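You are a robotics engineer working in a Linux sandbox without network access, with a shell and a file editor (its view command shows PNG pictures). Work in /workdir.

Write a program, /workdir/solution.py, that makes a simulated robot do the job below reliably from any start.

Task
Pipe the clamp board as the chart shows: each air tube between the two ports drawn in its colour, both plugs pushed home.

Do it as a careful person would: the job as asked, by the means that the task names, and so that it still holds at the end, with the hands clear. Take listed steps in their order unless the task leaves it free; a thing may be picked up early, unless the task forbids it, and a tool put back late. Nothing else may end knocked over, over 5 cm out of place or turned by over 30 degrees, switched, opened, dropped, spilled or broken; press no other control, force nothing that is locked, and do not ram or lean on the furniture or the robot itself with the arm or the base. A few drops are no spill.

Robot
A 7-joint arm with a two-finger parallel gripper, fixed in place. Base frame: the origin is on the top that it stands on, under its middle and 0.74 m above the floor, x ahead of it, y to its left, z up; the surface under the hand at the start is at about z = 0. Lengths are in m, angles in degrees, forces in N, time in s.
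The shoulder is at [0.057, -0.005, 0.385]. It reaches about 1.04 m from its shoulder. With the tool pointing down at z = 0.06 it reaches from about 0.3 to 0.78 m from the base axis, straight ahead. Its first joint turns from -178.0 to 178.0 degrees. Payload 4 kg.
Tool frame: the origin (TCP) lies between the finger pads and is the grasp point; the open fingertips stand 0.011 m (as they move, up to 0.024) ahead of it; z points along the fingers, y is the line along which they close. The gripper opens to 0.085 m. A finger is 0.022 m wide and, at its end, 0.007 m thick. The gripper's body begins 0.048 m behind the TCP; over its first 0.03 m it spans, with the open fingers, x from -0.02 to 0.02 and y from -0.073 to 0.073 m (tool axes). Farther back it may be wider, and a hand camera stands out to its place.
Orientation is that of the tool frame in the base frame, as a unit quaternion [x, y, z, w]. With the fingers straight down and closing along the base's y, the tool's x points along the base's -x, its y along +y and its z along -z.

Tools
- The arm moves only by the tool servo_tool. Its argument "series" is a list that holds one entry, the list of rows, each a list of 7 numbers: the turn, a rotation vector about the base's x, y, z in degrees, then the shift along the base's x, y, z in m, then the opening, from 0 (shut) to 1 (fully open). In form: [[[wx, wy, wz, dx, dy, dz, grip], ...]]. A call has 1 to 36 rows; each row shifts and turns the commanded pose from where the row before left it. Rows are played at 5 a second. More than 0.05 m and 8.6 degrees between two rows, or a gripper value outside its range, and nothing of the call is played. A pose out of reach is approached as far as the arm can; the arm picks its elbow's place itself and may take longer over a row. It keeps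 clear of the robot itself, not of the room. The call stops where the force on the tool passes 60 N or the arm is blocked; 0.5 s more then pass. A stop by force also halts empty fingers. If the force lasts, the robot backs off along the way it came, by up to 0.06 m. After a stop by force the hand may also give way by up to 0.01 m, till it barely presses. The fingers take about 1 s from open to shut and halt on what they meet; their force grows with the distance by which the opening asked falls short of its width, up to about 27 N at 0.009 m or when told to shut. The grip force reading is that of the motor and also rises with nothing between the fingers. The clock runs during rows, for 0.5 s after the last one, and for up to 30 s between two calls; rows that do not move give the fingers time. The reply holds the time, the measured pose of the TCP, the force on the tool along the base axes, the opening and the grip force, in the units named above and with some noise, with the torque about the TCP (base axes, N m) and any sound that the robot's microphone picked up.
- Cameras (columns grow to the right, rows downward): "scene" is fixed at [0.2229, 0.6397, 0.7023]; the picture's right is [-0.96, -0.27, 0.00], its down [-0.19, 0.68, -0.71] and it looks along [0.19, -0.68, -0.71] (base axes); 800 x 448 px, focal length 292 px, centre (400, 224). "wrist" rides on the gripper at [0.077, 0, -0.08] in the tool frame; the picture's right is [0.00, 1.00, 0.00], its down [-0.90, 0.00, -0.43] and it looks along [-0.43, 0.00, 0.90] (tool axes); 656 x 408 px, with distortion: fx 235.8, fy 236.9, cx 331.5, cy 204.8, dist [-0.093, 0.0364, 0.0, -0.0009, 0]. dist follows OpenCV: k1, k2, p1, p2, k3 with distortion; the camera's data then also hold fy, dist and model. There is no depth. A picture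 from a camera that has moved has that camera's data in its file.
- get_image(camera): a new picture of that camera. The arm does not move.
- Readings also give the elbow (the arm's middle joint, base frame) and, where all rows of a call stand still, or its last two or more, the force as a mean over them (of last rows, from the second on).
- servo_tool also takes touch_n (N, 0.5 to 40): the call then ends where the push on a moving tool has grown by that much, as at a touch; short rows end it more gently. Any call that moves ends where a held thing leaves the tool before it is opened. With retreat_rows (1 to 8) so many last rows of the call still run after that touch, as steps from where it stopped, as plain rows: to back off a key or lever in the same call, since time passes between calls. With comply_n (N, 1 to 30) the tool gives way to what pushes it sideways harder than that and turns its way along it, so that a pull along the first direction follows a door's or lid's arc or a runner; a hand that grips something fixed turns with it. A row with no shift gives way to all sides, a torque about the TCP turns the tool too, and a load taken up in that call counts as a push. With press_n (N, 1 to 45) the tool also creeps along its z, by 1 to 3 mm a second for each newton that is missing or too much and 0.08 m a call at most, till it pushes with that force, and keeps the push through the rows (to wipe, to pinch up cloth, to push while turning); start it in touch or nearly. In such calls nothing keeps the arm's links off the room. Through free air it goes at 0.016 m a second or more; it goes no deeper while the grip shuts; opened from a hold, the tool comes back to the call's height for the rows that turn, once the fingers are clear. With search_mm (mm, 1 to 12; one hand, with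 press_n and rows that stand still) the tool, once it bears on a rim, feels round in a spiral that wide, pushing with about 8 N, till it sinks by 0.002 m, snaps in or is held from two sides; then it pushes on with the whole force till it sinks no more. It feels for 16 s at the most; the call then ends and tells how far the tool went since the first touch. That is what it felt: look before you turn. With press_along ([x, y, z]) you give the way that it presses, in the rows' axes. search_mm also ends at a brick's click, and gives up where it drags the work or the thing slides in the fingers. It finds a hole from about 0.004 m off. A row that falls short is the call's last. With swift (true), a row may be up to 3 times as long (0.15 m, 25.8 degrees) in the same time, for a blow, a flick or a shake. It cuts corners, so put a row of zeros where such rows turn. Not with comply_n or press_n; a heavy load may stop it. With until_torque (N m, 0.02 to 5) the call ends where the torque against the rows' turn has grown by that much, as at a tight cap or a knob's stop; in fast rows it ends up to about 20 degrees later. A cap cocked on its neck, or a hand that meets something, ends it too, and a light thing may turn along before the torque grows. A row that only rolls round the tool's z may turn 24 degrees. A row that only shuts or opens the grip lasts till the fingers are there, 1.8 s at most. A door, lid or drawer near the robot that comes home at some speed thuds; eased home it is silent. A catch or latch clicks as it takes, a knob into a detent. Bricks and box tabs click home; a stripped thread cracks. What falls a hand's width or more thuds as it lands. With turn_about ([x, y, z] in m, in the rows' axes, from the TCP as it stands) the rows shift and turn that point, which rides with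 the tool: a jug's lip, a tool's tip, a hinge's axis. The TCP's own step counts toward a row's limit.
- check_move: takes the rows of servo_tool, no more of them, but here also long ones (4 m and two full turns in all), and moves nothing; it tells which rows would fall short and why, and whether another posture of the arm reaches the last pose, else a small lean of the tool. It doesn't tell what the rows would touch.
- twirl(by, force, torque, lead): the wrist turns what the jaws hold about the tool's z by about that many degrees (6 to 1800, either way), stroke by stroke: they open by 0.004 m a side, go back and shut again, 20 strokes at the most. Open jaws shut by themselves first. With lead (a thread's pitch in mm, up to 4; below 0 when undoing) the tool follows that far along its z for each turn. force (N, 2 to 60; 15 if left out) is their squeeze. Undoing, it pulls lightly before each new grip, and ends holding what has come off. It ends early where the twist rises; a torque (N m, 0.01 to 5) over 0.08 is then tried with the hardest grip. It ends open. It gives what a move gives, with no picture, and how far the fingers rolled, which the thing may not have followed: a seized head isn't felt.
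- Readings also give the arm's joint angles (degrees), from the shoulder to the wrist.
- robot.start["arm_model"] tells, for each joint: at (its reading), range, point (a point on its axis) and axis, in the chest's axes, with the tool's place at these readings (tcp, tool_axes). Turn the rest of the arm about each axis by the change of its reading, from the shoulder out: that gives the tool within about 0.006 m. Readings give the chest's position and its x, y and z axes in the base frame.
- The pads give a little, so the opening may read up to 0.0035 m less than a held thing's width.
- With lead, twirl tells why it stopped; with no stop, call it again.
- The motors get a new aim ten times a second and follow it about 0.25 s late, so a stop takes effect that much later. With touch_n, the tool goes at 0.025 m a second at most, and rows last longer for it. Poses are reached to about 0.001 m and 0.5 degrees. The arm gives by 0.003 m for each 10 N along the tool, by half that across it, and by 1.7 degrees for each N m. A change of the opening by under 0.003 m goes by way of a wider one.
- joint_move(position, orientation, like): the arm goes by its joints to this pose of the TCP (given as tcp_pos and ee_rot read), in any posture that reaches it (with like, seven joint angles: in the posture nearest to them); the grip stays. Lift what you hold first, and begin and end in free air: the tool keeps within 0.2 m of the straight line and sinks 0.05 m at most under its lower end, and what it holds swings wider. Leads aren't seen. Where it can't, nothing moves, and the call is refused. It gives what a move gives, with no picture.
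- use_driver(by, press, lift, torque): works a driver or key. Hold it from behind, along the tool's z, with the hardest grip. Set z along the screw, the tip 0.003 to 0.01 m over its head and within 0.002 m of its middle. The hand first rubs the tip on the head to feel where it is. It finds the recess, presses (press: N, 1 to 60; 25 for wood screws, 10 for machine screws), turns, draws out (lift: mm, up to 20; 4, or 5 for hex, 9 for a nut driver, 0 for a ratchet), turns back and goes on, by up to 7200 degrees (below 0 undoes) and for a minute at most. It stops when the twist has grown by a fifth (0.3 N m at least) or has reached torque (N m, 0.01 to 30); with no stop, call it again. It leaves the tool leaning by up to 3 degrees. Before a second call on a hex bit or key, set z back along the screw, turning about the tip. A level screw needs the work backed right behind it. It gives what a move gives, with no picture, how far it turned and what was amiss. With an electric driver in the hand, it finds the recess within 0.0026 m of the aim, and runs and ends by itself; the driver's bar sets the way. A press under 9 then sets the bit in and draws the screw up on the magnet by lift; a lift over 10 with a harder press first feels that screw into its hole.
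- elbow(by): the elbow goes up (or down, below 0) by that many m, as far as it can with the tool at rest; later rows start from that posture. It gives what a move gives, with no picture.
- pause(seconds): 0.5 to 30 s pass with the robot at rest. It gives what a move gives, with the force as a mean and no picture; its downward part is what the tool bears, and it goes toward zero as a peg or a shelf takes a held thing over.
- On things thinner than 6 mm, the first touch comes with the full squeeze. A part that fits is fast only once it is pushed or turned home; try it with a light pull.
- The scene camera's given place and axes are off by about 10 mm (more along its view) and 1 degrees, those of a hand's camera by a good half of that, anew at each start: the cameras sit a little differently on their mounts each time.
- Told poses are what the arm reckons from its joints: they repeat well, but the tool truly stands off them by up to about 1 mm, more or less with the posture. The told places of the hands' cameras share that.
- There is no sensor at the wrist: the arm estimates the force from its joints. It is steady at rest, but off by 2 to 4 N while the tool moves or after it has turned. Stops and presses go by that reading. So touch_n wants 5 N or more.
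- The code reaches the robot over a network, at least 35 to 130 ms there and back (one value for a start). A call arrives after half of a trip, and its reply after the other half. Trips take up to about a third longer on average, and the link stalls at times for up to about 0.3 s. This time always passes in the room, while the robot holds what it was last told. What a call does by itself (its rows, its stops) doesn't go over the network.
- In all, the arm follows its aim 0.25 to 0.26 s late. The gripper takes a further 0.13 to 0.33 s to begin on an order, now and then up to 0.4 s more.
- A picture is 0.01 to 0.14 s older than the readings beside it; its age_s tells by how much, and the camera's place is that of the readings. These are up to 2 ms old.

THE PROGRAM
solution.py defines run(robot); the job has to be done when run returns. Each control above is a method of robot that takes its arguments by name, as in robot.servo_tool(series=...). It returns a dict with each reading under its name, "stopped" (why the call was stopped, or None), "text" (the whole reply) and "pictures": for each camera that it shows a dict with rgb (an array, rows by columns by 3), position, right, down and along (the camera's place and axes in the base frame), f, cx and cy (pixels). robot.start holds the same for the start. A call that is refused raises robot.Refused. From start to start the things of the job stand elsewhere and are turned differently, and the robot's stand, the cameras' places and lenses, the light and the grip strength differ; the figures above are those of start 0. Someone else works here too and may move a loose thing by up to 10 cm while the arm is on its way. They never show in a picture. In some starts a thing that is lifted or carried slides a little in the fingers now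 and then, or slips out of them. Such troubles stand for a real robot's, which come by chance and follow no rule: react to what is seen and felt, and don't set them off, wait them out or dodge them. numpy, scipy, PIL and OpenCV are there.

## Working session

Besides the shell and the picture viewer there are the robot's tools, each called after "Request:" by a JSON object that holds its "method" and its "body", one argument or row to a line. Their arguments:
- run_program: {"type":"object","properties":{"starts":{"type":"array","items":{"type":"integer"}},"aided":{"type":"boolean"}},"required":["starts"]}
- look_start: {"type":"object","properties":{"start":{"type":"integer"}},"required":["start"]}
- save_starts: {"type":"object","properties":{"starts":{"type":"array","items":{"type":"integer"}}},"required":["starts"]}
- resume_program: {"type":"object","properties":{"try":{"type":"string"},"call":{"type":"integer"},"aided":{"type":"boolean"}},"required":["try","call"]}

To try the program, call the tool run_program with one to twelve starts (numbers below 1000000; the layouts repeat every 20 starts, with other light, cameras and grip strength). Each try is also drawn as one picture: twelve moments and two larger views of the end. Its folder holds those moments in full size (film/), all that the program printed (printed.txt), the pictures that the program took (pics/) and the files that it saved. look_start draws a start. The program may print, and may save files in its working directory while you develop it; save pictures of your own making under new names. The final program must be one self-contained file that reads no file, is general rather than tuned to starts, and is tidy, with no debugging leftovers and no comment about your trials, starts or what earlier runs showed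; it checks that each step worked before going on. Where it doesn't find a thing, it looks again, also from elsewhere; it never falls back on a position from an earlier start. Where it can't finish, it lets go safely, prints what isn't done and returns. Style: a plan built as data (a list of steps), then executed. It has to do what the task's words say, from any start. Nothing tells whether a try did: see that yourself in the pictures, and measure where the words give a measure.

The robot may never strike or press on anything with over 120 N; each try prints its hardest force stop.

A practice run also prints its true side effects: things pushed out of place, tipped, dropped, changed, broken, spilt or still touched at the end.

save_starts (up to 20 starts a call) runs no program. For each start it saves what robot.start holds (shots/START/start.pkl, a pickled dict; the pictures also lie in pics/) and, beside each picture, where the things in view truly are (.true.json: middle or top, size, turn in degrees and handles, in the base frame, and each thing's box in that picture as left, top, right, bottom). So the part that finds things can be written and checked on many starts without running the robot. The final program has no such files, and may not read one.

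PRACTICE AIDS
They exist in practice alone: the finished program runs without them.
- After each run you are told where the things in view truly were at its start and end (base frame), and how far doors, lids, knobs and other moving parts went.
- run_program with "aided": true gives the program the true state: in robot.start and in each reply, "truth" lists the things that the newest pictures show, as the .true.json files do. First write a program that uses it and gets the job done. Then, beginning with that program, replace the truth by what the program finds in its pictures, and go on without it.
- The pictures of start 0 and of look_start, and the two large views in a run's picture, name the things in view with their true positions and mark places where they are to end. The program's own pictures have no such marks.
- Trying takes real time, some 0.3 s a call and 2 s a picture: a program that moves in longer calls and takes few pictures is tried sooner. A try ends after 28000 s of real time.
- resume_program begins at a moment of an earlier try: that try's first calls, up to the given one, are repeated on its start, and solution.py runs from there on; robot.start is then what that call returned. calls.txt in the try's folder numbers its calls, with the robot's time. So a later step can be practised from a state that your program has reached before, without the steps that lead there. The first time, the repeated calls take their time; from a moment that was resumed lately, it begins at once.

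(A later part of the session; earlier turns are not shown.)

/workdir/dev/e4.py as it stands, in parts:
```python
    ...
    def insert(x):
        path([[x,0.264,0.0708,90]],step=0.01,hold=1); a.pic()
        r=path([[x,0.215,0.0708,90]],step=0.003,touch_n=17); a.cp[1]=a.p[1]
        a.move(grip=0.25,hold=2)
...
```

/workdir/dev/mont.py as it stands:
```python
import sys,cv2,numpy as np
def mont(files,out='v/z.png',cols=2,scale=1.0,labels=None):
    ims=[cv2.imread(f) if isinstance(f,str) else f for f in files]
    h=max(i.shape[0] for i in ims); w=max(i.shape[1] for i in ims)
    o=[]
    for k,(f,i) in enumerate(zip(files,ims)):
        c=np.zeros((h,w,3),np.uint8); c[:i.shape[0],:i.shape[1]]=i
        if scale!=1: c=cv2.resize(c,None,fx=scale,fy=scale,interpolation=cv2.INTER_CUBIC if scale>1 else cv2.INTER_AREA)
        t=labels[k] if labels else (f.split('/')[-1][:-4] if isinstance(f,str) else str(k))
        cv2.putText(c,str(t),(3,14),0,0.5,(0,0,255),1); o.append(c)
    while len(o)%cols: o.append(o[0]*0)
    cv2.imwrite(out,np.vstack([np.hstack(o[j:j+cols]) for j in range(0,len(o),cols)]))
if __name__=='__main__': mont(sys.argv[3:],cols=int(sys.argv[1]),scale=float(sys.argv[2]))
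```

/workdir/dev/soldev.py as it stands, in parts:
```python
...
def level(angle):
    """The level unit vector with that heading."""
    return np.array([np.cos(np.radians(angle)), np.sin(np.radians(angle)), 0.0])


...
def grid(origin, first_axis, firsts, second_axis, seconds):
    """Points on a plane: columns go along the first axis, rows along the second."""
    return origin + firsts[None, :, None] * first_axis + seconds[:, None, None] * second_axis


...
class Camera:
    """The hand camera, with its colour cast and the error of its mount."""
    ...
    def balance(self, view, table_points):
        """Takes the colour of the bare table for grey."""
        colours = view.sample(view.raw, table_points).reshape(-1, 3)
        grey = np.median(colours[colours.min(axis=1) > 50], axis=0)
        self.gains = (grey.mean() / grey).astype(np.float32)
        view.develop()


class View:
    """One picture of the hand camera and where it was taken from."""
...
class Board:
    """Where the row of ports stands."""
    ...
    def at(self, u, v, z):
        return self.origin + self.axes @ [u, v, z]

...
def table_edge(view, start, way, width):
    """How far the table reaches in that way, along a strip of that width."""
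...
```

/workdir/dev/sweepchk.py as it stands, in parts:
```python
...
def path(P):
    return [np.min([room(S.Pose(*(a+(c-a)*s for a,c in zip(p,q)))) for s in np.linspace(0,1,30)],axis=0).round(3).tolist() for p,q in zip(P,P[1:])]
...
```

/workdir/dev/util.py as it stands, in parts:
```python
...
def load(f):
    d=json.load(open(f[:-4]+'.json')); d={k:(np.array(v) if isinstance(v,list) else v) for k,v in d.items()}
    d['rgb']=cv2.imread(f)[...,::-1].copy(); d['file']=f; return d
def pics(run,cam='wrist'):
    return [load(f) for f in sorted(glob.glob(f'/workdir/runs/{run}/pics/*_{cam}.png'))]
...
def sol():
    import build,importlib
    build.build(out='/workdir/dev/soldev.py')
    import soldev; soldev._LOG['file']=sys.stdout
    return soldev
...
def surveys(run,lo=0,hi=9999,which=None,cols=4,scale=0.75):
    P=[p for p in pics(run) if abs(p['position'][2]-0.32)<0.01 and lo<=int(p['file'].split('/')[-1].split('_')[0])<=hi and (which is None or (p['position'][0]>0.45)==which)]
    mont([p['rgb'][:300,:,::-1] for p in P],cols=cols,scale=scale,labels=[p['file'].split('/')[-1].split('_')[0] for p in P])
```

Request:
{"method": "run_program", "body": {
  "starts": [300,301,302,303,305,306,307,308,309,310]
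}}

```text
start 300: the program ran to its end; ended at 891 s after 613 calls; force stops 0; side effects: none; picture: runs/038_start300/film.png
truly, at the start (base frame, m): green air tube middle [0.719, 0.417, 0.004]; green tube plug middle [0.906, 0.407, 0.005], turned -38.0 degrees; green tube plug middle [0.533, 0.435, 0.005], turned 62.0 degrees; red air tube middle [0.177, 0.395, 0.004]; red tube plug middle [0.358, 0.443, 0.005], turned -72.0 degrees; red tube plug middle [-0.005, 0.355, 0.005], turned 97.0 degrees; orange air tube middle [0.777, 0.335, 0.006]; orange tube plug middle [0.949, 0.27, 0.005], turned 76.0 degrees; orange tube plug middle [0.628, 0.443, 0.006], turned 166.0 degrees; yellow air tube middle [0.306, 0.276, 0.004]; yellow tube plug middle [0.492, 0.253, 0.005], turned -92.0 degrees; yellow tube plug middle [0.122, 0.306, 0.005], turned 77.0 degrees; blue air tube middle [0.636, 0.348, 0.004]; blue tube plug middle [0.819, 0.385, 0.005], turned -66.0 degrees; blue tube plug middle [0.451, 0.318, 0.005], turned 87.0 degrees
truly, at the end (base frame, m): green air tube middle [0.559, 0.338, 0.048]; green tube plug middle [0.59, 0.238, 0.05], turned 179.0 degrees; green tube plug middle [0.53, 0.238, 0.05], turned 180.0 degrees; red air tube middle [0.59, 0.327, 0.046]; red tube plug middle [0.69, 0.238, 0.05], turned -180.0 degrees; red tube plug middle [0.49, 0.238, 0.05], turned 180.0 degrees; orange air tube middle [0.335, 0.333, 0.044]; orange tube plug middle [0.41, 0.238, 0.05], turned -179.0 degrees; orange tube plug middle [0.26, 0.238, 0.05], turned 180.0 degrees; yellow air tube middle [0.68, 0.336, 0.04]; yellow tube plug middle [0.73, 0.238, 0.05], turned 2.0 degrees; yellow tube plug middle [0.63, 0.238, 0.05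], turned 0.0 degrees; blue air tube middle [0.395, 0.336, 0.041]; blue tube plug middle [0.45, 0.238, 0.05], turned -175.0 degrees; blue tube plug middle [0.34, 0.238, 0.05], turned 180.0 degrees
All tubes are plugged in as the chart shows.

start 301: the program ran to its end; ended at 1125 s after 743 calls; force stops 0; side effects: none; picture: runs/038_start301/film.png
truly, at the start (base frame, m): green air tube middle [0.75, 0.393, 0.004]; green tube plug middle [0.937, 0.403, 0.005], turned -83.0 degrees; green tube plug middle [0.563, 0.392, 0.005], turned 87.0 degrees; red air tube middle [0.179, 0.367, 0.004]; red tube plug middle [0.358, 0.423, 0.005], turned -69.0 degrees; red tube plug middle [-0.002, 0.319, 0.005], turned 99.0 degrees; orange air tube middle [0.648, 0.367, 0.004]; orange tube plug middle [0.834, 0.346, 0.005], turned -92.0 degrees; orange tube plug middle [0.463, 0.396, 0.005], turned 77.0 degrees; yellow air tube middle [0.266, 0.283, 0.004]; yellow tube plug middle [0.452, 0.308, 0.005], turned -78.0 degrees; yellow tube plug middle [0.08, 0.267, 0.005], turned 91.0 degrees; blue air tube middle [0.67, 0.277, 0.004]; blue tube plug middle [0.857, 0.289, 0.005], turned -83.0 degrees; blue tube plug middle [0.483, 0.274, 0.005], turned 89.0 degrees
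truly, at the end (base frame, m): green air tube middle [0.559, 0.338, 0.049]; green tube plug middle [0.59, 0.238, 0.05], turned 180.0 degrees; green tube plug middle [0.53, 0.238, 0.05], turned -180.0 degrees; red air tube middle [0.59, 0.327, 0.046]; red tube plug middle [0.69, 0.238, 0.05], turned -179.0 degrees; red tube plug middle [0.49, 0.238, 0.05], turned 180.0 degrees; orange air tube middle [0.335, 0.333, 0.045]; orange tube plug middle [0.41, 0.238, 0.05], turned -180.0 degrees; orange tube plug middle [0.26, 0.238, 0.05], turned -180.0 degrees; yellow air tube middle [0.68, 0.336, 0.041]; yellow tube plug middle [0.73, 0.238, 0.05], turned 0.0 degrees; yellow tube plug middle [0.63, 0.238, 0.05], turned 0.0 degrees; blue air tube middle [0.395, 0.336, 0.043]; blue tube plug middle [0.45, 0.238, 0.05], turned -180.0 degrees; blue tube plug middle [0.34, 0.238, 0.05], turned -180.0 degrees
Plugging the yellow tube into port 10: the plug is not home.
Plugging the blue tube into port 2: a move stopped: stopped in row 8: the held thing left the tool; the commanded pose is now the measured one.
All tubes are plugged in as the chart shows.

start 302: the program ran to its end; ended at 1012 s after 656 calls; force stops 0; side effects: none; picture: runs/038_start302/film.png
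truly, at the start (base frame, m): green air tube middle [0.603, 0.409, 0.004]; green tube plug middle [0.789, 0.389, 0.005], turned -92.0 degrees; green tube plug middle [0.418, 0.437, 0.005], turned 78.0 degrees; red air tube middle [0.302, 0.347, 0.004]; red tube plug middle [0.481, 0.4, 0.005], turned -71.0 degrees; red tube plug middle [0.12, 0.302, 0.005], turned 98.0 degrees; orange air tube middle [0.625, 0.265, 0.004]; orange tube plug middle [0.812, 0.256, 0.005], turned -75.0 degrees; orange tube plug middle [0.439, 0.283, 0.005], turned 61.0 degrees; yellow air tube middle [0.18, 0.25, 0.004]; yellow tube plug middle [0.367, 0.257, 0.005], turned -83.0 degrees; yellow tube plug middle [-0.007, 0.252, 0.005], turned 86.0 degrees; blue air tube middle [0.735, 0.219, 0.006]; blue tube plug middle [0.906, 0.146, 0.005], turned 59.0 degrees; blue tube plug middle [0.58, 0.321, 0.005], turned 141.0 degrees
truly, at the end (base frame, m): green air tube middle [0.558, 0.338, 0.043]; green tube plug middle [0.59, 0.238, 0.05], turned -179.0 degrees; green tube plug middle [0.53, 0.238, 0.05], turned 180.0 degrees; red air tube middle [0.59, 0.326, 0.041]; red tube plug middle [0.69, 0.238, 0.05], turned -175.0 degrees; red tube plug middle [0.49, 0.238, 0.05], turned 177.0 degrees; orange air tube middle [0.334, 0.333, 0.045]; orange tube plug middle [0.41, 0.238, 0.05], turned 173.0 degrees; orange tube plug middle [0.26, 0.238, 0.05], turned -1.0 degrees; yellow air tube middle [0.68, 0.335, 0.037]; yellow tube plug middle [0.73, 0.238, 0.05], turned 1.0 degrees; yellow tube plug middle [0.63, 0.238, 0.05], turned 1.0 degrees; blue air tube middle [0.394, 0.336, 0.042]; blue tube plug middle [0.45, 0.238, 0.05], turned 180.0 degrees; blue tube plug middle [0.34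, 0.238, 0.05], turned -177.0 degrees
All tubes are plugged in as the chart shows.

start 303: the program ran to its end; ended at 910 s after 606 calls; force stops 0; side effects: none; picture: runs/038_start303/film.png
truly, at the start (base frame, m): green air tube middle [0.629, 0.317, 0.004]; green tube plug middle [0.815, 0.335, 0.005], turned -81.0 degrees; green tube plug middle [0.442, 0.306, 0.005], turned 89.0 degrees; red air tube middle [0.166, 0.344, 0.004]; red tube plug middle [0.352, 0.365, 0.005], turned -80.0 degrees; red tube plug middle [-0.02, 0.33, 0.005], turned 88.0 degrees; orange air tube middle [0.648, 0.364, 0.004]; orange tube plug middle [0.835, 0.375, 0.005], turned -82.0 degrees; orange tube plug middle [0.461, 0.362, 0.005], turned 87.0 degrees; yellow air tube middle [0.352, 0.389, 0.004]; yellow tube plug middle [0.538, 0.406, 0.005], turned -80.0 degrees; yellow tube plug middle [0.165, 0.38, 0.005], turned 89.0 degrees; blue air tube middle [0.739, 0.209, 0.004]; blue tube plug middle [0.924, 0.176, 0.005], turned -97.0 degrees; blue tube plug middle [0.557, 0.25, 0.005], turned 75.0 degrees
truly, at the end (base frame, m): green air tube middle [0.559, 0.337, 0.046]; green tube plug middle [0.59, 0.238, 0.05], turned 180.0 degrees; green tube plug middle [0.53, 0.238, 0.05], turned -179.0 degrees; red air tube middle [0.59, 0.326, 0.044]; red tube plug middle [0.69, 0.238, 0.05], turned 60.0 degrees; red tube plug middle [0.49, 0.238, 0.05], turned 176.0 degrees; orange air tube middle [0.335, 0.333, 0.045]; orange tube plug middle [0.41, 0.238, 0.05], turned -179.0 degrees; orange tube plug middle [0.26, 0.238, 0.05], turned -180.0 degrees; yellow air tube middle [0.68, 0.336, 0.041]; yellow tube plug middle [0.73, 0.238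, 0.05], turned -2.0 degrees; yellow tube plug middle [0.63, 0.238, 0.05], turned -1.0 degrees; blue air tube middle [0.395, 0.336, 0.042]; blue tube plug middle [0.45, 0.238, 0.05], turned -179.0 degrees; blue tube plug middle [0.34, 0.238, 0.05], turned 180.0 degrees
All tubes are plugged in as the chart shows.

start 305: the program ran to its end; ended at 877 s after 585 calls; force stops 0; side effects: none; picture: runs/038_start305/film.png
truly, at the start (base frame, m): green air tube middle [0.743, 0.415, 0.004]; green tube plug middle [0.558, 0.445, 0.005], turned 77.0 degrees; red air tube middle [0.141, 0.328, 0.004]; red tube plug middle [0.325, 0.295, 0.005], turned -97.0 degrees; red tube plug middle [-0.041, 0.369, 0.005], turned 72.0 degrees; orange air tube middle [0.627, 0.256, 0.004]; orange tube plug middle [0.814, 0.264, 0.005], turned -83.0 degrees; orange tube plug middle [0.44, 0.256, 0.005], turned 86.0 degrees; yellow air tube middle [0.296, 0.366, 0.004]; yellow tube plug middle [0.482, 0.388, 0.005], turned -79.0 degrees; yellow tube plug middle [0.11, 0.351, 0.005], turned 91.0 degrees; blue air tube middle [0.625, 0.299, 0.004]; blue tube plug middle [0.812, 0.291, 0.005], turned -90.0 degrees; blue tube plug middle [0.439, 0.316, 0.005], turned 83.0 degrees
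truly, at the end (base frame, m): green air tube middle [0.559, 0.338, 0.047]; green tube plug middle [0.59, 0.238, 0.05], turned 180.0 degrees; green tube plug middle [0.53, 0.238, 0.05], turned -180.0 degrees; red air tube middle [0.59, 0.326, 0.044]; red tube plug middle [0.69, 0.238, 0.05], turned 178.0 degrees; red tube plug middle [0.49, 0.238, 0.05], turned 180.0 degrees; orange air tube middle [0.335, 0.333, 0.047]; orange tube plug middle [0.41, 0.238, 0.05], turned -180.0 degrees; orange tube plug middle [0.26, 0.238, 0.05], turned 180.0 degrees; yellow air tube middle [0.68, 0.336, 0.04]; yellow tube plug middle [0.73, 0.238, 0.05], turned 0.0 degrees; yellow tube plug middle [0.63, 0.238, 0.05], turned 1.0 degrees; blue air tube middle [0.395, 0.336, 0.045]; blue tube plug middle [0.45, 0.238, 0.05], turned 180.0 degrees; blue tube plug middle [0.34, 0.238, 0.05], turned -179.0 degrees
All tubes are plugged in as the chart shows.

start 306: the program ran to its end; ended at 966 s after 612 calls; force stops 0; side effects: none; picture: runs/038_start306/film.png
truly, at the start (base frame, m): green air tube middle [0.696, 0.444, 0.004]; green tube plug middle [0.882, 0.461, 0.005], turned -81.0 degrees; green tube plug middle [0.509, 0.436, 0.005], turned 89.0 degrees; red air tube middle [0.26, 0.435, 0.004]; red tube plug middle [0.447, 0.434, 0.005], turned -87.0 degrees; red tube plug middle [0.074, 0.444, 0.005], turned 82.0 degrees; orange air tube middle [0.778, 0.328, 0.004]; orange tube plug middle [0.962, 0.297, 0.005], turned -95.0 degrees; orange tube plug middle [0.595, 0.367, 0.005], turned 74.0 degrees; yellow air tube middle [0.296, 0.306, 0.004]; yellow tube plug middle [0.47, 0.376, 0.005], turned -64.0 degrees; yellow tube plug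 middle [0.119, 0.245, 0.005], turned 105.0 degrees; blue air tube middle [0.637, 0.248, 0.004]; blue tube plug middle [0.823, 0.225, 0.005], turned -94.0 degrees; blue tube plug middle [0.453, 0.279, 0.005], turned 79.0 degrees
truly, at the end (base frame, m): green air tube middle [0.559, 0.338, 0.046]; green tube plug middle [0.59, 0.238, 0.05], turned -180.0 degrees; green tube plug middle [0.53, 0.238, 0.05], turned 180.0 degrees; red air tube middle [0.59, 0.326, 0.044]; red tube plug middle [0.69, 0.238, 0.05], turned -180.0 degrees; red tube plug middle [0.49, 0.238, 0.05], turned -180.0 degrees; orange air tube middle [0.335, 0.333, 0.047]; orange tube plug middle [0.41, 0.238, 0.05], turned -180.0 degrees; orange tube plug middle [0.26, 0.238, 0.05], turned 180.0 degrees; yellow air tube middle [0.68, 0.335, 0.04]; yellow tube plug middle [0.73, 0.238, 0.05], turned 0.0 degrees; yellow tube plug middle [0.63, 0.238, 0.05], turned 1.0 degrees; blue air tube middle [0.395, 0.336, 0.043]; blue tube plug middle [0.45, 0.238, 0.05], turned 179.0 degrees; blue tube plug middle [0.34, 0.238, 0.05], turned -170.0 degrees
All tubes are plugged in as the chart shows.

start 307: the program ran to its end; ended at 879 s after 600 calls; force stops 0; side effects: none; picture: runs/038_start307/film.png
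truly, at the start (base frame, m): green air tube middle [0.747, 0.422, 0.004]; green tube plug middle [0.932, 0.396, 0.005], turned -94.0 degrees; green tube plug middle [0.563, 0.456, 0.005], turned 76.0 degrees; red air tube middle [0.157, 0.372, 0.004]; red tube plug middle [0.344, 0.357, 0.005], turned -91.0 degrees; red tube plug middle [-0.028, 0.395, 0.005], turned 77.0 degrees; orange air tube middle [0.703, 0.277, 0.004]; orange tube plug middle [0.89, 0.281, 0.005], turned -84.0 degrees; orange tube plug middle [0.516, 0.28, 0.005], turned 85.0 degrees; yellow air tube middle [0.248, 0.316, 0.004]; yellow tube plug middle [0.43, 0.36, 0.005], turned -72.0 degrees; yellow tube plug middle [0.064, 0.281, 0.005], turned 97.0 degrees; blue air tube middle [0.626, 0.351, 0.004]; blue tube plug middle [0.808, 0.395, 0.005], turned -73.0 degrees; blue tube plug middle [0.442, 0.316, 0.005], turned 99.0 degrees
truly, at the end (base frame, m): green air tube middle [0.559, 0.338, 0.048]; green tube plug middle [0.59, 0.238, 0.05], turned -180.0 degrees; green tube plug middle [0.53, 0.238, 0.05], turned -179.0 degrees; red air tube middle [0.59, 0.327, 0.046]; red tube plug middle [0.69, 0.238, 0.05], turned -180.0 degrees; red tube plug middle [0.49, 0.238, 0.05], turned 180.0 degrees; orange air tube middle [0.335, 0.333, 0.045]; orange tube plug middle [0.41, 0.238, 0.05], turned -178.0 degrees; orange tube plug middle [0.26, 0.238, 0.05], turned 179.0 degrees; yellow air tube middle [0.679, 0.336, 0.041]; yellow tube plug middle [0.73, 0.238, 0.05], turned 1.0 degrees; yellow tube plug middle [0.63, 0.238, 0.05], turned 1.0 degrees; blue air tube middle [0.395, 0.336, 0.043]; blue tube plug middle [0.45, 0.238, 0.05], turned 179.0 degrees; blue tube plug middle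 [0.34, 0.238, 0.05], turned -179.0 degrees
All tubes are plugged in as the chart shows.

start 308: the program ran to its end; ended at 958 s after 642 calls; force stops 0; side effects: none; picture: runs/038_start308/film.png
truly, at the start (base frame, m): green air tube middle [0.721, 0.443, 0.004]; green tube plug middle [0.908, 0.454, 0.005], turned -83.0 degrees; green tube plug middle [0.534, 0.44, 0.005], turned 87.0 degrees; red air tube middle [0.215, 0.428, 0.004]; red tube plug middle [0.402, 0.417, 0.005], turned -90.0 degrees; red tube plug middle [0.029, 0.446, 0.005], turned 79.0 degrees; orange air tube middle [0.766, 0.367, 0.004]; orange tube plug middle [0.952, 0.349, 0.005], turned -91.0 degrees; orange tube plug middle [0.58, 0.393, 0.005], turned 78.0 degrees; yellow air tube middle [0.347, 0.297, 0.004]; yellow tube plug middle [0.529, 0.339, 0.005], turned -72.0 degrees; yellow tube plug middle [0.163, 0.263, 0.005], turned 97.0 degrees; blue air tube middle [0.78, 0.263, 0.004]; blue tube plug middle [0.965, 0.241, 0.005], turned -94.0 degrees; blue tube plug middle [0.595, 0.294, 0.005], turned 79.0 degrees
truly, at the end (base frame, m): green air tube middle [0.56, 0.338, 0.048]; green tube plug middle [0.59, 0.238, 0.05], turned 179.0 degrees; green tube plug middle [0.53, 0.238, 0.05], turned -179.0 degrees; red air tube middle [0.59, 0.327, 0.045]; red tube plug middle [0.69, 0.238, 0.05], turned -179.0 degrees; red tube plug middle [0.49, 0.238, 0.05], turned 180.0 degrees; orange air tube middle [0.335, 0.333, 0.045]; orange tube plug middle [0.41, 0.238, 0.05], turned -179.0 degrees; orange tube plug middle [0.26, 0.238, 0.05], turned 179.0 degrees; yellow air tube middle [0.68, 0.335, 0.04]; yellow tube plug middle [0.73,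 0.238, 0.05], turned 1.0 degrees; yellow tube plug middle [0.63, 0.238, 0.05], turned 1.0 degrees; blue air tube middle [0.395, 0.336, 0.044]; blue tube plug middle [0.45, 0.238, 0.05], turned 180.0 degrees; blue tube plug middle [0.34, 0.238, 0.05], turned -180.0 degrees
All tubes are plugged in as the chart shows.

start 309: the program ran to its end; ended at 883 s after 594 calls; force stops 0; side effects: none; picture: runs/038_start309/film.png
truly, at the start (base frame, m): green air tube middle [0.61, 0.326, 0.006]; green tube plug middle [0.776, 0.407, 0.005], turned -59.0 degrees; green tube plug middle [0.43, 0.282, 0.005], turned 100.0 degrees; red air tube middle [0.325, 0.413, 0.004]; red tube plug middle [0.511, 0.427, 0.005], turned -82.0 degrees; red tube plug middle [0.138, 0.406, 0.005], turned 86.0 degrees; orange air tube middle [0.634, 0.437, 0.004]; orange tube plug middle [0.821, 0.443, 0.005], turned -83.0 degrees; orange tube plug middle [0.447, 0.439, 0.005], turned 86.0 degrees; yellow air tube middle [0.22, 0.339, 0.004]; yellow tube plug middle [0.407, 0.344, 0.005], turned -84.0 degrees; yellow tube plug middle [0.033, 0.342, 0.005], turned 85.0 degrees; blue air tube middle [0.678, 0.33, 0.004]; blue tube plug middle [0.492, 0.353, 0.005], turned 82.0 degrees
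truly, at the end (base frame, m): green air tube middle [0.558, 0.338, 0.045]; green tube plug middle [0.59, 0.238, 0.05], turned -179.0 degrees; green tube plug middle [0.53, 0.238, 0.05], turned 180.0 degrees; red air tube middle [0.59, 0.326, 0.043]; red tube plug middle [0.69, 0.238, 0.05], turned 158.0 degrees; red tube plug middle [0.49, 0.238, 0.05], turned 177.0 degrees; orange air tube middle [0.335, 0.333, 0.047]; orange tube plug middle [0.41, 0.238, 0.05], turned -180.0 degrees; orange tube plug middle [0.26, 0.238, 0.05], turned 180.0 degrees; yellow air tube middle [0.68, 0.336, 0.041]; yellow tube plug middle [0.73, 0.238, 0.05], turned 5.0 degrees; yellow tube plug middle [0.63, 0.238, 0.05], turned 0.0 degrees; blue air tube middle [0.395, 0.336, 0.041]; blue tube plug middle [0.45, 0.238, 0.05], turned -176.0 degrees; blue tube plug middle [0.34, 0.238, 0.05], turned 179.0 degrees
All tubes are plugged in as the chart shows.

start 310: the program ran to its end; ended at 929 s after 628 calls; force stops 0; side effects: none; picture: runs/038_start310/film.png
truly, at the start (base frame, m): green air tube middle [0.691, 0.454, 0.004]; green tube plug middle [0.878, 0.46, 0.005], turned -84.0 degrees; green tube plug middle [0.504, 0.455, 0.005], turned 86.0 degrees; red air tube middle [0.178, 0.344, 0.004]; red tube plug middle [0.362, 0.31, 0.005], turned -97.0 degrees; red tube plug middle [-0.004, 0.385, 0.005], turned 71.0 degrees; orange air tube middle [0.638, 0.393, 0.004]; orange tube plug middle [0.825, 0.389, 0.005], turned -87.0 degrees; orange tube plug middle [0.451, 0.405, 0.005], turned 82.0 degrees; yellow air tube middle [0.304, 0.247, 0.004]; yellow tube plug middle [0.49, 0.258, 0.005], turned -82.0 degrees; yellow tube plug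 middle [0.117, 0.243, 0.005], turned 87.0 degrees; blue air tube middle [0.713, 0.307, 0.004]; blue tube plug middle [0.899, 0.331, 0.005], turned -80.0 degrees; blue tube plug middle [0.527, 0.292, 0.005], turned 93.0 degrees
truly, at the end (base frame, m): green air tube middle [0.56, 0.337, 0.048]; green tube plug middle [0.59, 0.238, 0.05], turned 180.0 degrees; green tube plug middle [0.53, 0.238, 0.05], turned 180.0 degrees; red air tube middle [0.59, 0.326, 0.045]; red tube plug middle [0.69, 0.238, 0.05], turned -179.0 degrees; red tube plug middle [0.49, 0.238, 0.05], turned 180.0 degrees; orange air tube middle [0.335, 0.333, 0.048]; orange tube plug middle [0.41, 0.238, 0.05], turned -180.0 degrees; orange tube plug middle [0.26, 0.238, 0.05], turned 180.0 degrees; yellow air tube middle [0.68, 0.335, 0.041]; yellow tube plug middle [0.73, 0.238, 0.05], turned 2.0 degrees; yellow tube plug middle [0.63, 0.238, 0.05], turned 0.0 degrees; blue air tube middle [0.395, 0.336, 0.045]; blue tube plug middle [0.45, 0.238, 0.05], turned 180.0 degrees; blue tube plug middle [0.34, 0.238, 0.05], turned -180.0 degrees
All tubes are plugged in as the chart shows.
```

```bash
cd /workdir; python3 -c "
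import sys; sys.path.insert(0,'dev')
from util import *
P=pics('038_start301')
k=[i for i,p in enumerate(P) if abs(p['position'][0]-.73)<.02 and abs(p['position'][2]-.205)<.012]
print([(P[i]['file'].split('/')[-1],P[i]['position']) for i in k])
Q=P[k[0]-3:k[0]+9]
mont([p['rgb'][:,:,::-1] for p in Q],cols=4,scale=0.7,labels=[p['file'].split('/')[-1].split('_')[0] for p in Q])"; cat runs/038_start301/calls.txt | awk '$1>110 && $1<230' | awk '{printf "%s:%s:%s ", $1,$2,substr($4,1,1)}'
```

```text
[('330_wrist.png', array([0.7309, 0.325 , 0.206 ])), ('391_wrist.png', array([0.7299, 0.3255, 0.2051]))]
111:177.6:s 112:180.9:s 113:182.7:s 114:184.3:s 115:187.8:s 116:188.7:e 117:190.1:s 118:190.1:g 119:192.1:s 120:192.9:e 121:194.7:s 122:194.8:g 123:198.8:s 124:199.9:s 125:200.0:g 126:201.8:s 127:203.2:s 128:205.0:s 129:212.7:s 130:213.5:s 131:214.7:s 132:216.2:s 133:217.8:s 134:221.2:s 135:222.1:e 136:223.4:s 137:223.5:g 138:225.4:s 139:226.3:e 140:228.1:s 141:228.2:g 142:231.8:s 143:233.0:s 144:233.1:g 145:234.9:s 146:235.9:s 147:236.9:s 148:237.8:s 149:239.0:s 150:240.8:s 151:249.0:s 152:249.8:s 153:253.2:s 154:254.7:s 155:256.3:s 156:259.9:s 157:261.0:e 158:262.3:e 159:263.1:e 160:264.5:s 161:264.6:g 162:266.5:s 163:267.3:e 164:269.1:s 165:269.2:g 166:271.5:s 167:273.1:s 168:274.4:s 169:276.2:s 170:277.4:s 171:279.7:s 172:281.1:s 173:282.7:s 174:284.1:s 175:285.4:s 176:286.5:s 177:286.6:g 178:289.2:s 179:290.0:e 180:291.8:s 181:291.9:g 182:296.2:s 183:298.0:s 184:298.1:g 185:299.9:s 186:301.3:s 187:303.1:s 188:306.2:s 189:307.4:s 190:309.0:s 191:310.5:s 192:313.9:s 193:315.2:e 194:316.6:s 195:316.6:g 196:318.5:s 197:320.2:s 198:320.3:g 199:324.0:s 200:324.9:e 201:326.0:s 202:326.1:g 203:327.9:s 204:329.1:s 205:330.9:s 206:336.1:s 207:339.4:s 208:341.0:s 209:342.6:s 210:346.1:s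 211:347.3:s 212:347.4:g 213:349.2:s 214:350.9:s 215:351.0:g 216:354.7:s 217:355.6:e 218:357.0:s 219:357.0:g 220:358.9:s 221:360.2:s 222:362.0:s 223:366.1:s 224:369.5:s 225:371.1:s 226:372.6:s 227:376.0:s 228:377.1:e 229:378.7:e 
```

View /workdir/v/z.png

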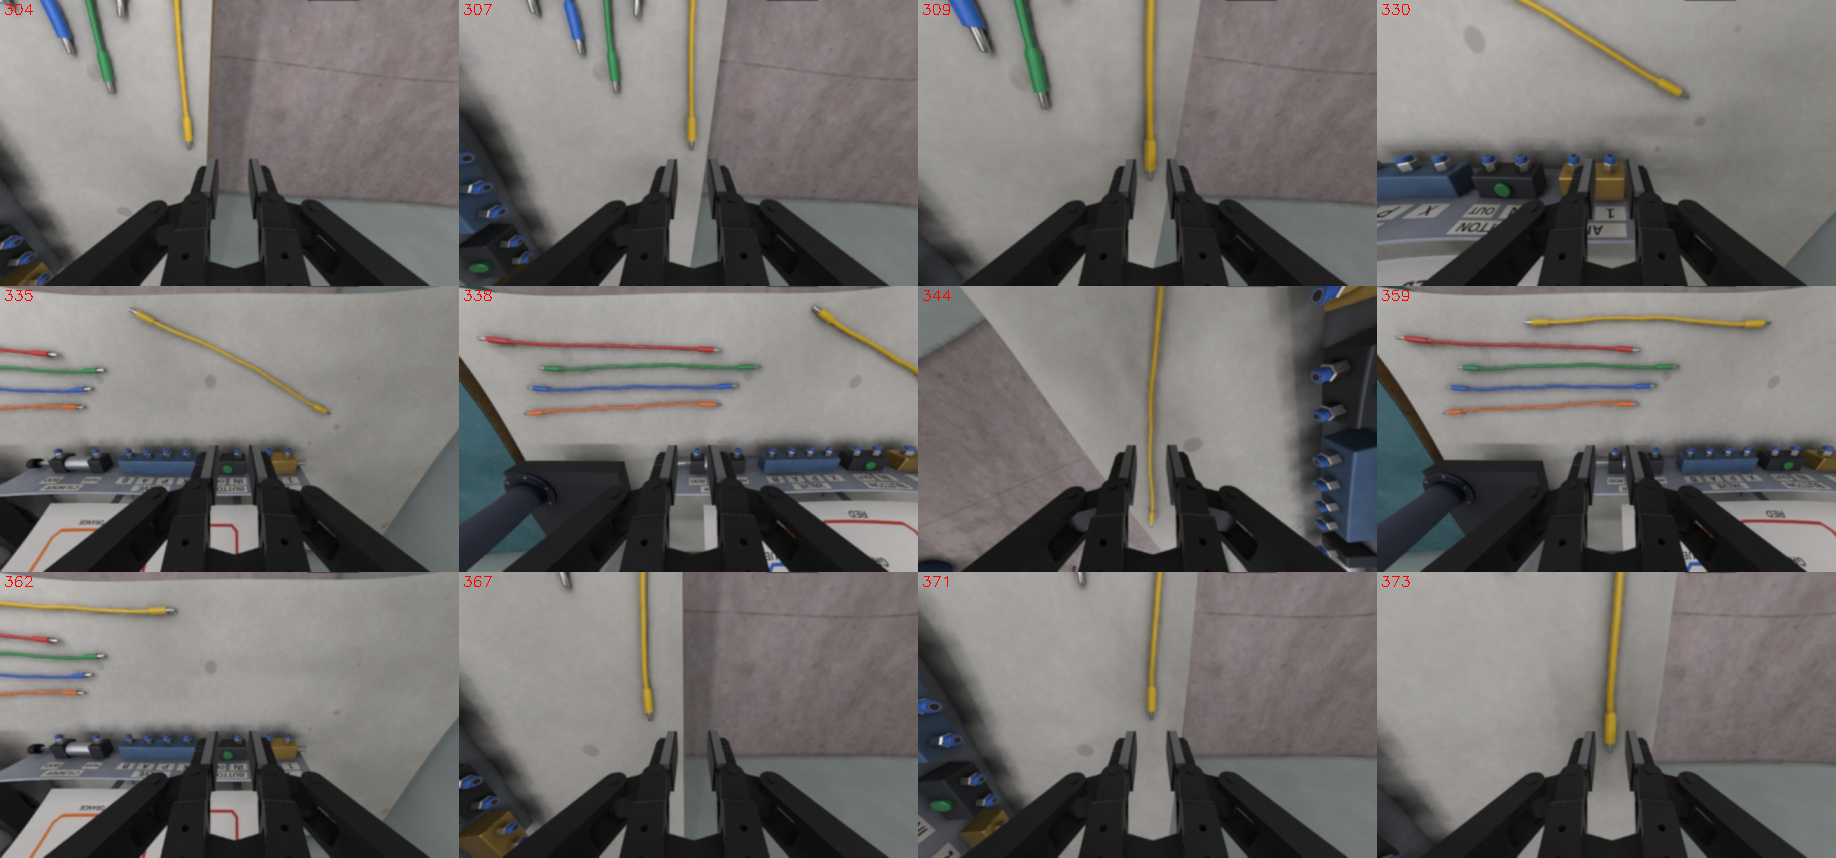

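```bash
cd /workdir; awk '$1>=309 && $1<=330' runs/038_start301/calls.txt | awk '{printf "%s:%s:%s ", $1,$2,substr($4,1,1)}'; echo; cat > dev/edge.py <<'E'
import sys; sys.path.insert(0,'/workdir/dev')
from util import *
S=sol()
def over(run):
    f=sorted(glob.glob(f'/workdir/runs/{run}/pics/*_wrist.png'))[:4]
    P=[load(x) for x in f if not x.endswith('000_wrist.png')]; cam=S.Camera(None); v=S.View(P[0],cam)
    st=np.arange(-.15,.15,.005); cam.balance(v,S.grid(np.array([.44,.32,0]),S.level(0),st,S.level(90),st)); return v
if __name__=='__main__':
    b=S.Board([.26,.23,0],0)
    for r in sorted(glob.glob('/workdir/runs/03[0368]_*')+glob.glob('/workdir/runs/02[06]_*')):
        v=over(r.split('/')[-1]); print(r.split('start')[-1],round(S.table_edge(v,b.at(.2,0,0),b.out,.8),3),round(-.15-S.table_edge(v,b.at(-.15,.13,0),-b.along,.2),3),end=' | ')
E
python3 dev/edge.py; python3 -c "
import sys; sys.path.insert(0,'dev')
from util import *
surveys('038_start301',0,305,False,5,0.55)"
```

```text
309:509.4:s 310:512.8:s 311:514.3:s 312:515.9:s 313:519.3:s 314:520.5:e 315:521.9:s 316:522.0:g 317:524.5:s 318:526.3:s 319:526.4:g 320:531.0:s 321:532.1:e 322:533.4:e 323:535.0:s 324:535.0:g 325:536.0:s 326:537.0:s 327:537.1:g 328:538.5:s 329:538.6:g 330:540.1:s 
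21 0.262 -0.412 | 25 0.266 -0.42 | 27 0.27 -0.444 | 28 0.244 -0.418 | 29 0.28 -0.438 | 32 0.266 -0.418 | 38 0.282 -0.436 | 39 0.26 -0.42 | 44 0.252 -0.426 | 54 0.248 -0.432 | 56 0.268 -0.444 | 57 0.264 -0.434 | 40 0.26 -0.428 | 41 0.248 -0.428 | 42 0.266 -0.45 | 43 0.258 -0.436 | 46 0.252 -0.426 | 47 0.274 -0.44 | 49 0.26 -0.44 | 50 0.258 -0.412 | 51 0.25 -0.432 | 53 0.27 -0.426 | 55 0.26 -0.444 | 77 0.256 -0.438 | 37 0.27 -0.454 | 62 0.262 -0.418 | 64 0.274 -0.442 | 65 0.262 -0.422 | 68 0.258 -0.45 | 72 0.252 -0.444 | 73 0.256 -0.418 | 74 0.252 -0.436 | 75 0.262 -0.426 | 78 0.262 -0.422 | 79 0.25 -0.422 | 97 0.254 -0.428 | 104 0.262 -0.422 | 114 0.27 -0.44 | 115 0.252 -0.426 | 117 0.252 -0.424 | 135 0.26 -0.412 | 137 0.268 -0.426 | 157 0.26 -0.432 | 177 0.256 -0.432 | 197 0.256 -0.422 | 217 0.264 -0.454 | 300 0.264 -0.432 | 301 0.266 -0.428 | 302 0.258 -0.412 | 303 0.262 -0.422 | 305 0.264 -0.424 | 306 0.256 -0.436 | 307 0.272 -0.434 | 308 0.256 -0.42 | 309 0.25 -0.424 | 310 0.262 -0.44 | 
```

View /workdir/v/z.png

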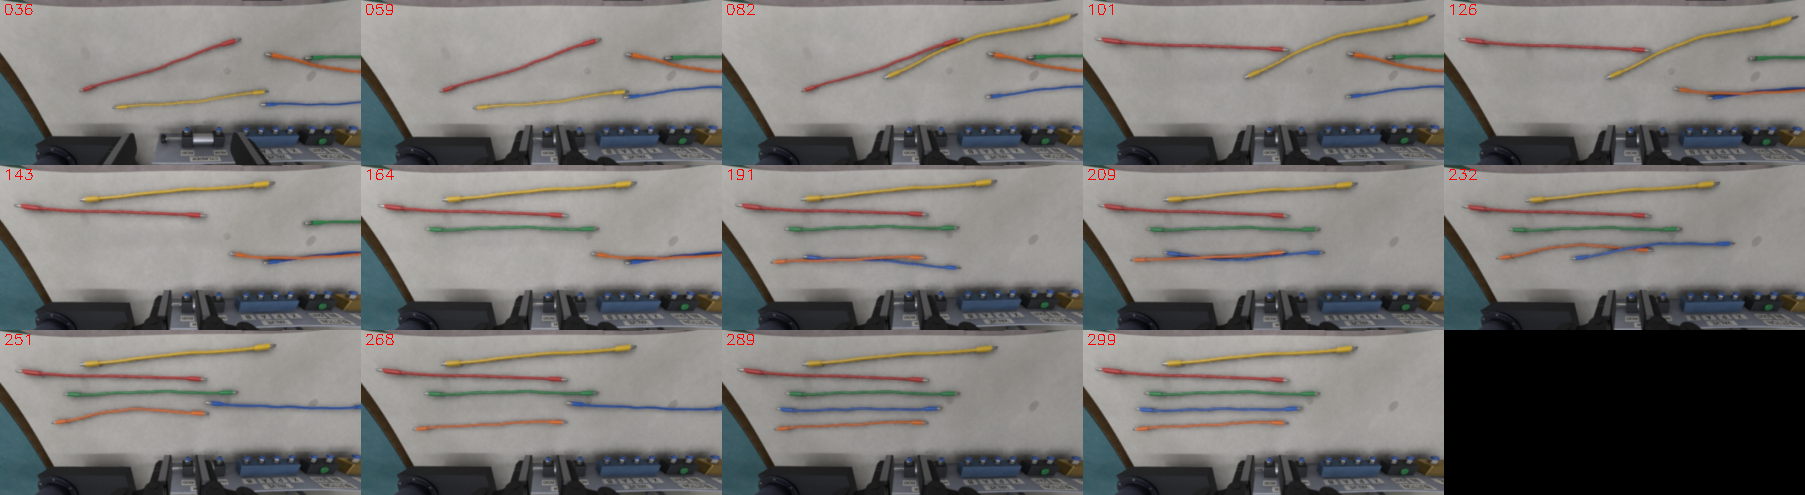

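```bash
cd /workdir && cmp solution.py final_v1.py && echo same && wc solution.py && python3 -m py_compile solution.py && echo ok
```

```text
same
 1213  6780 59672 solution.py
ok
```

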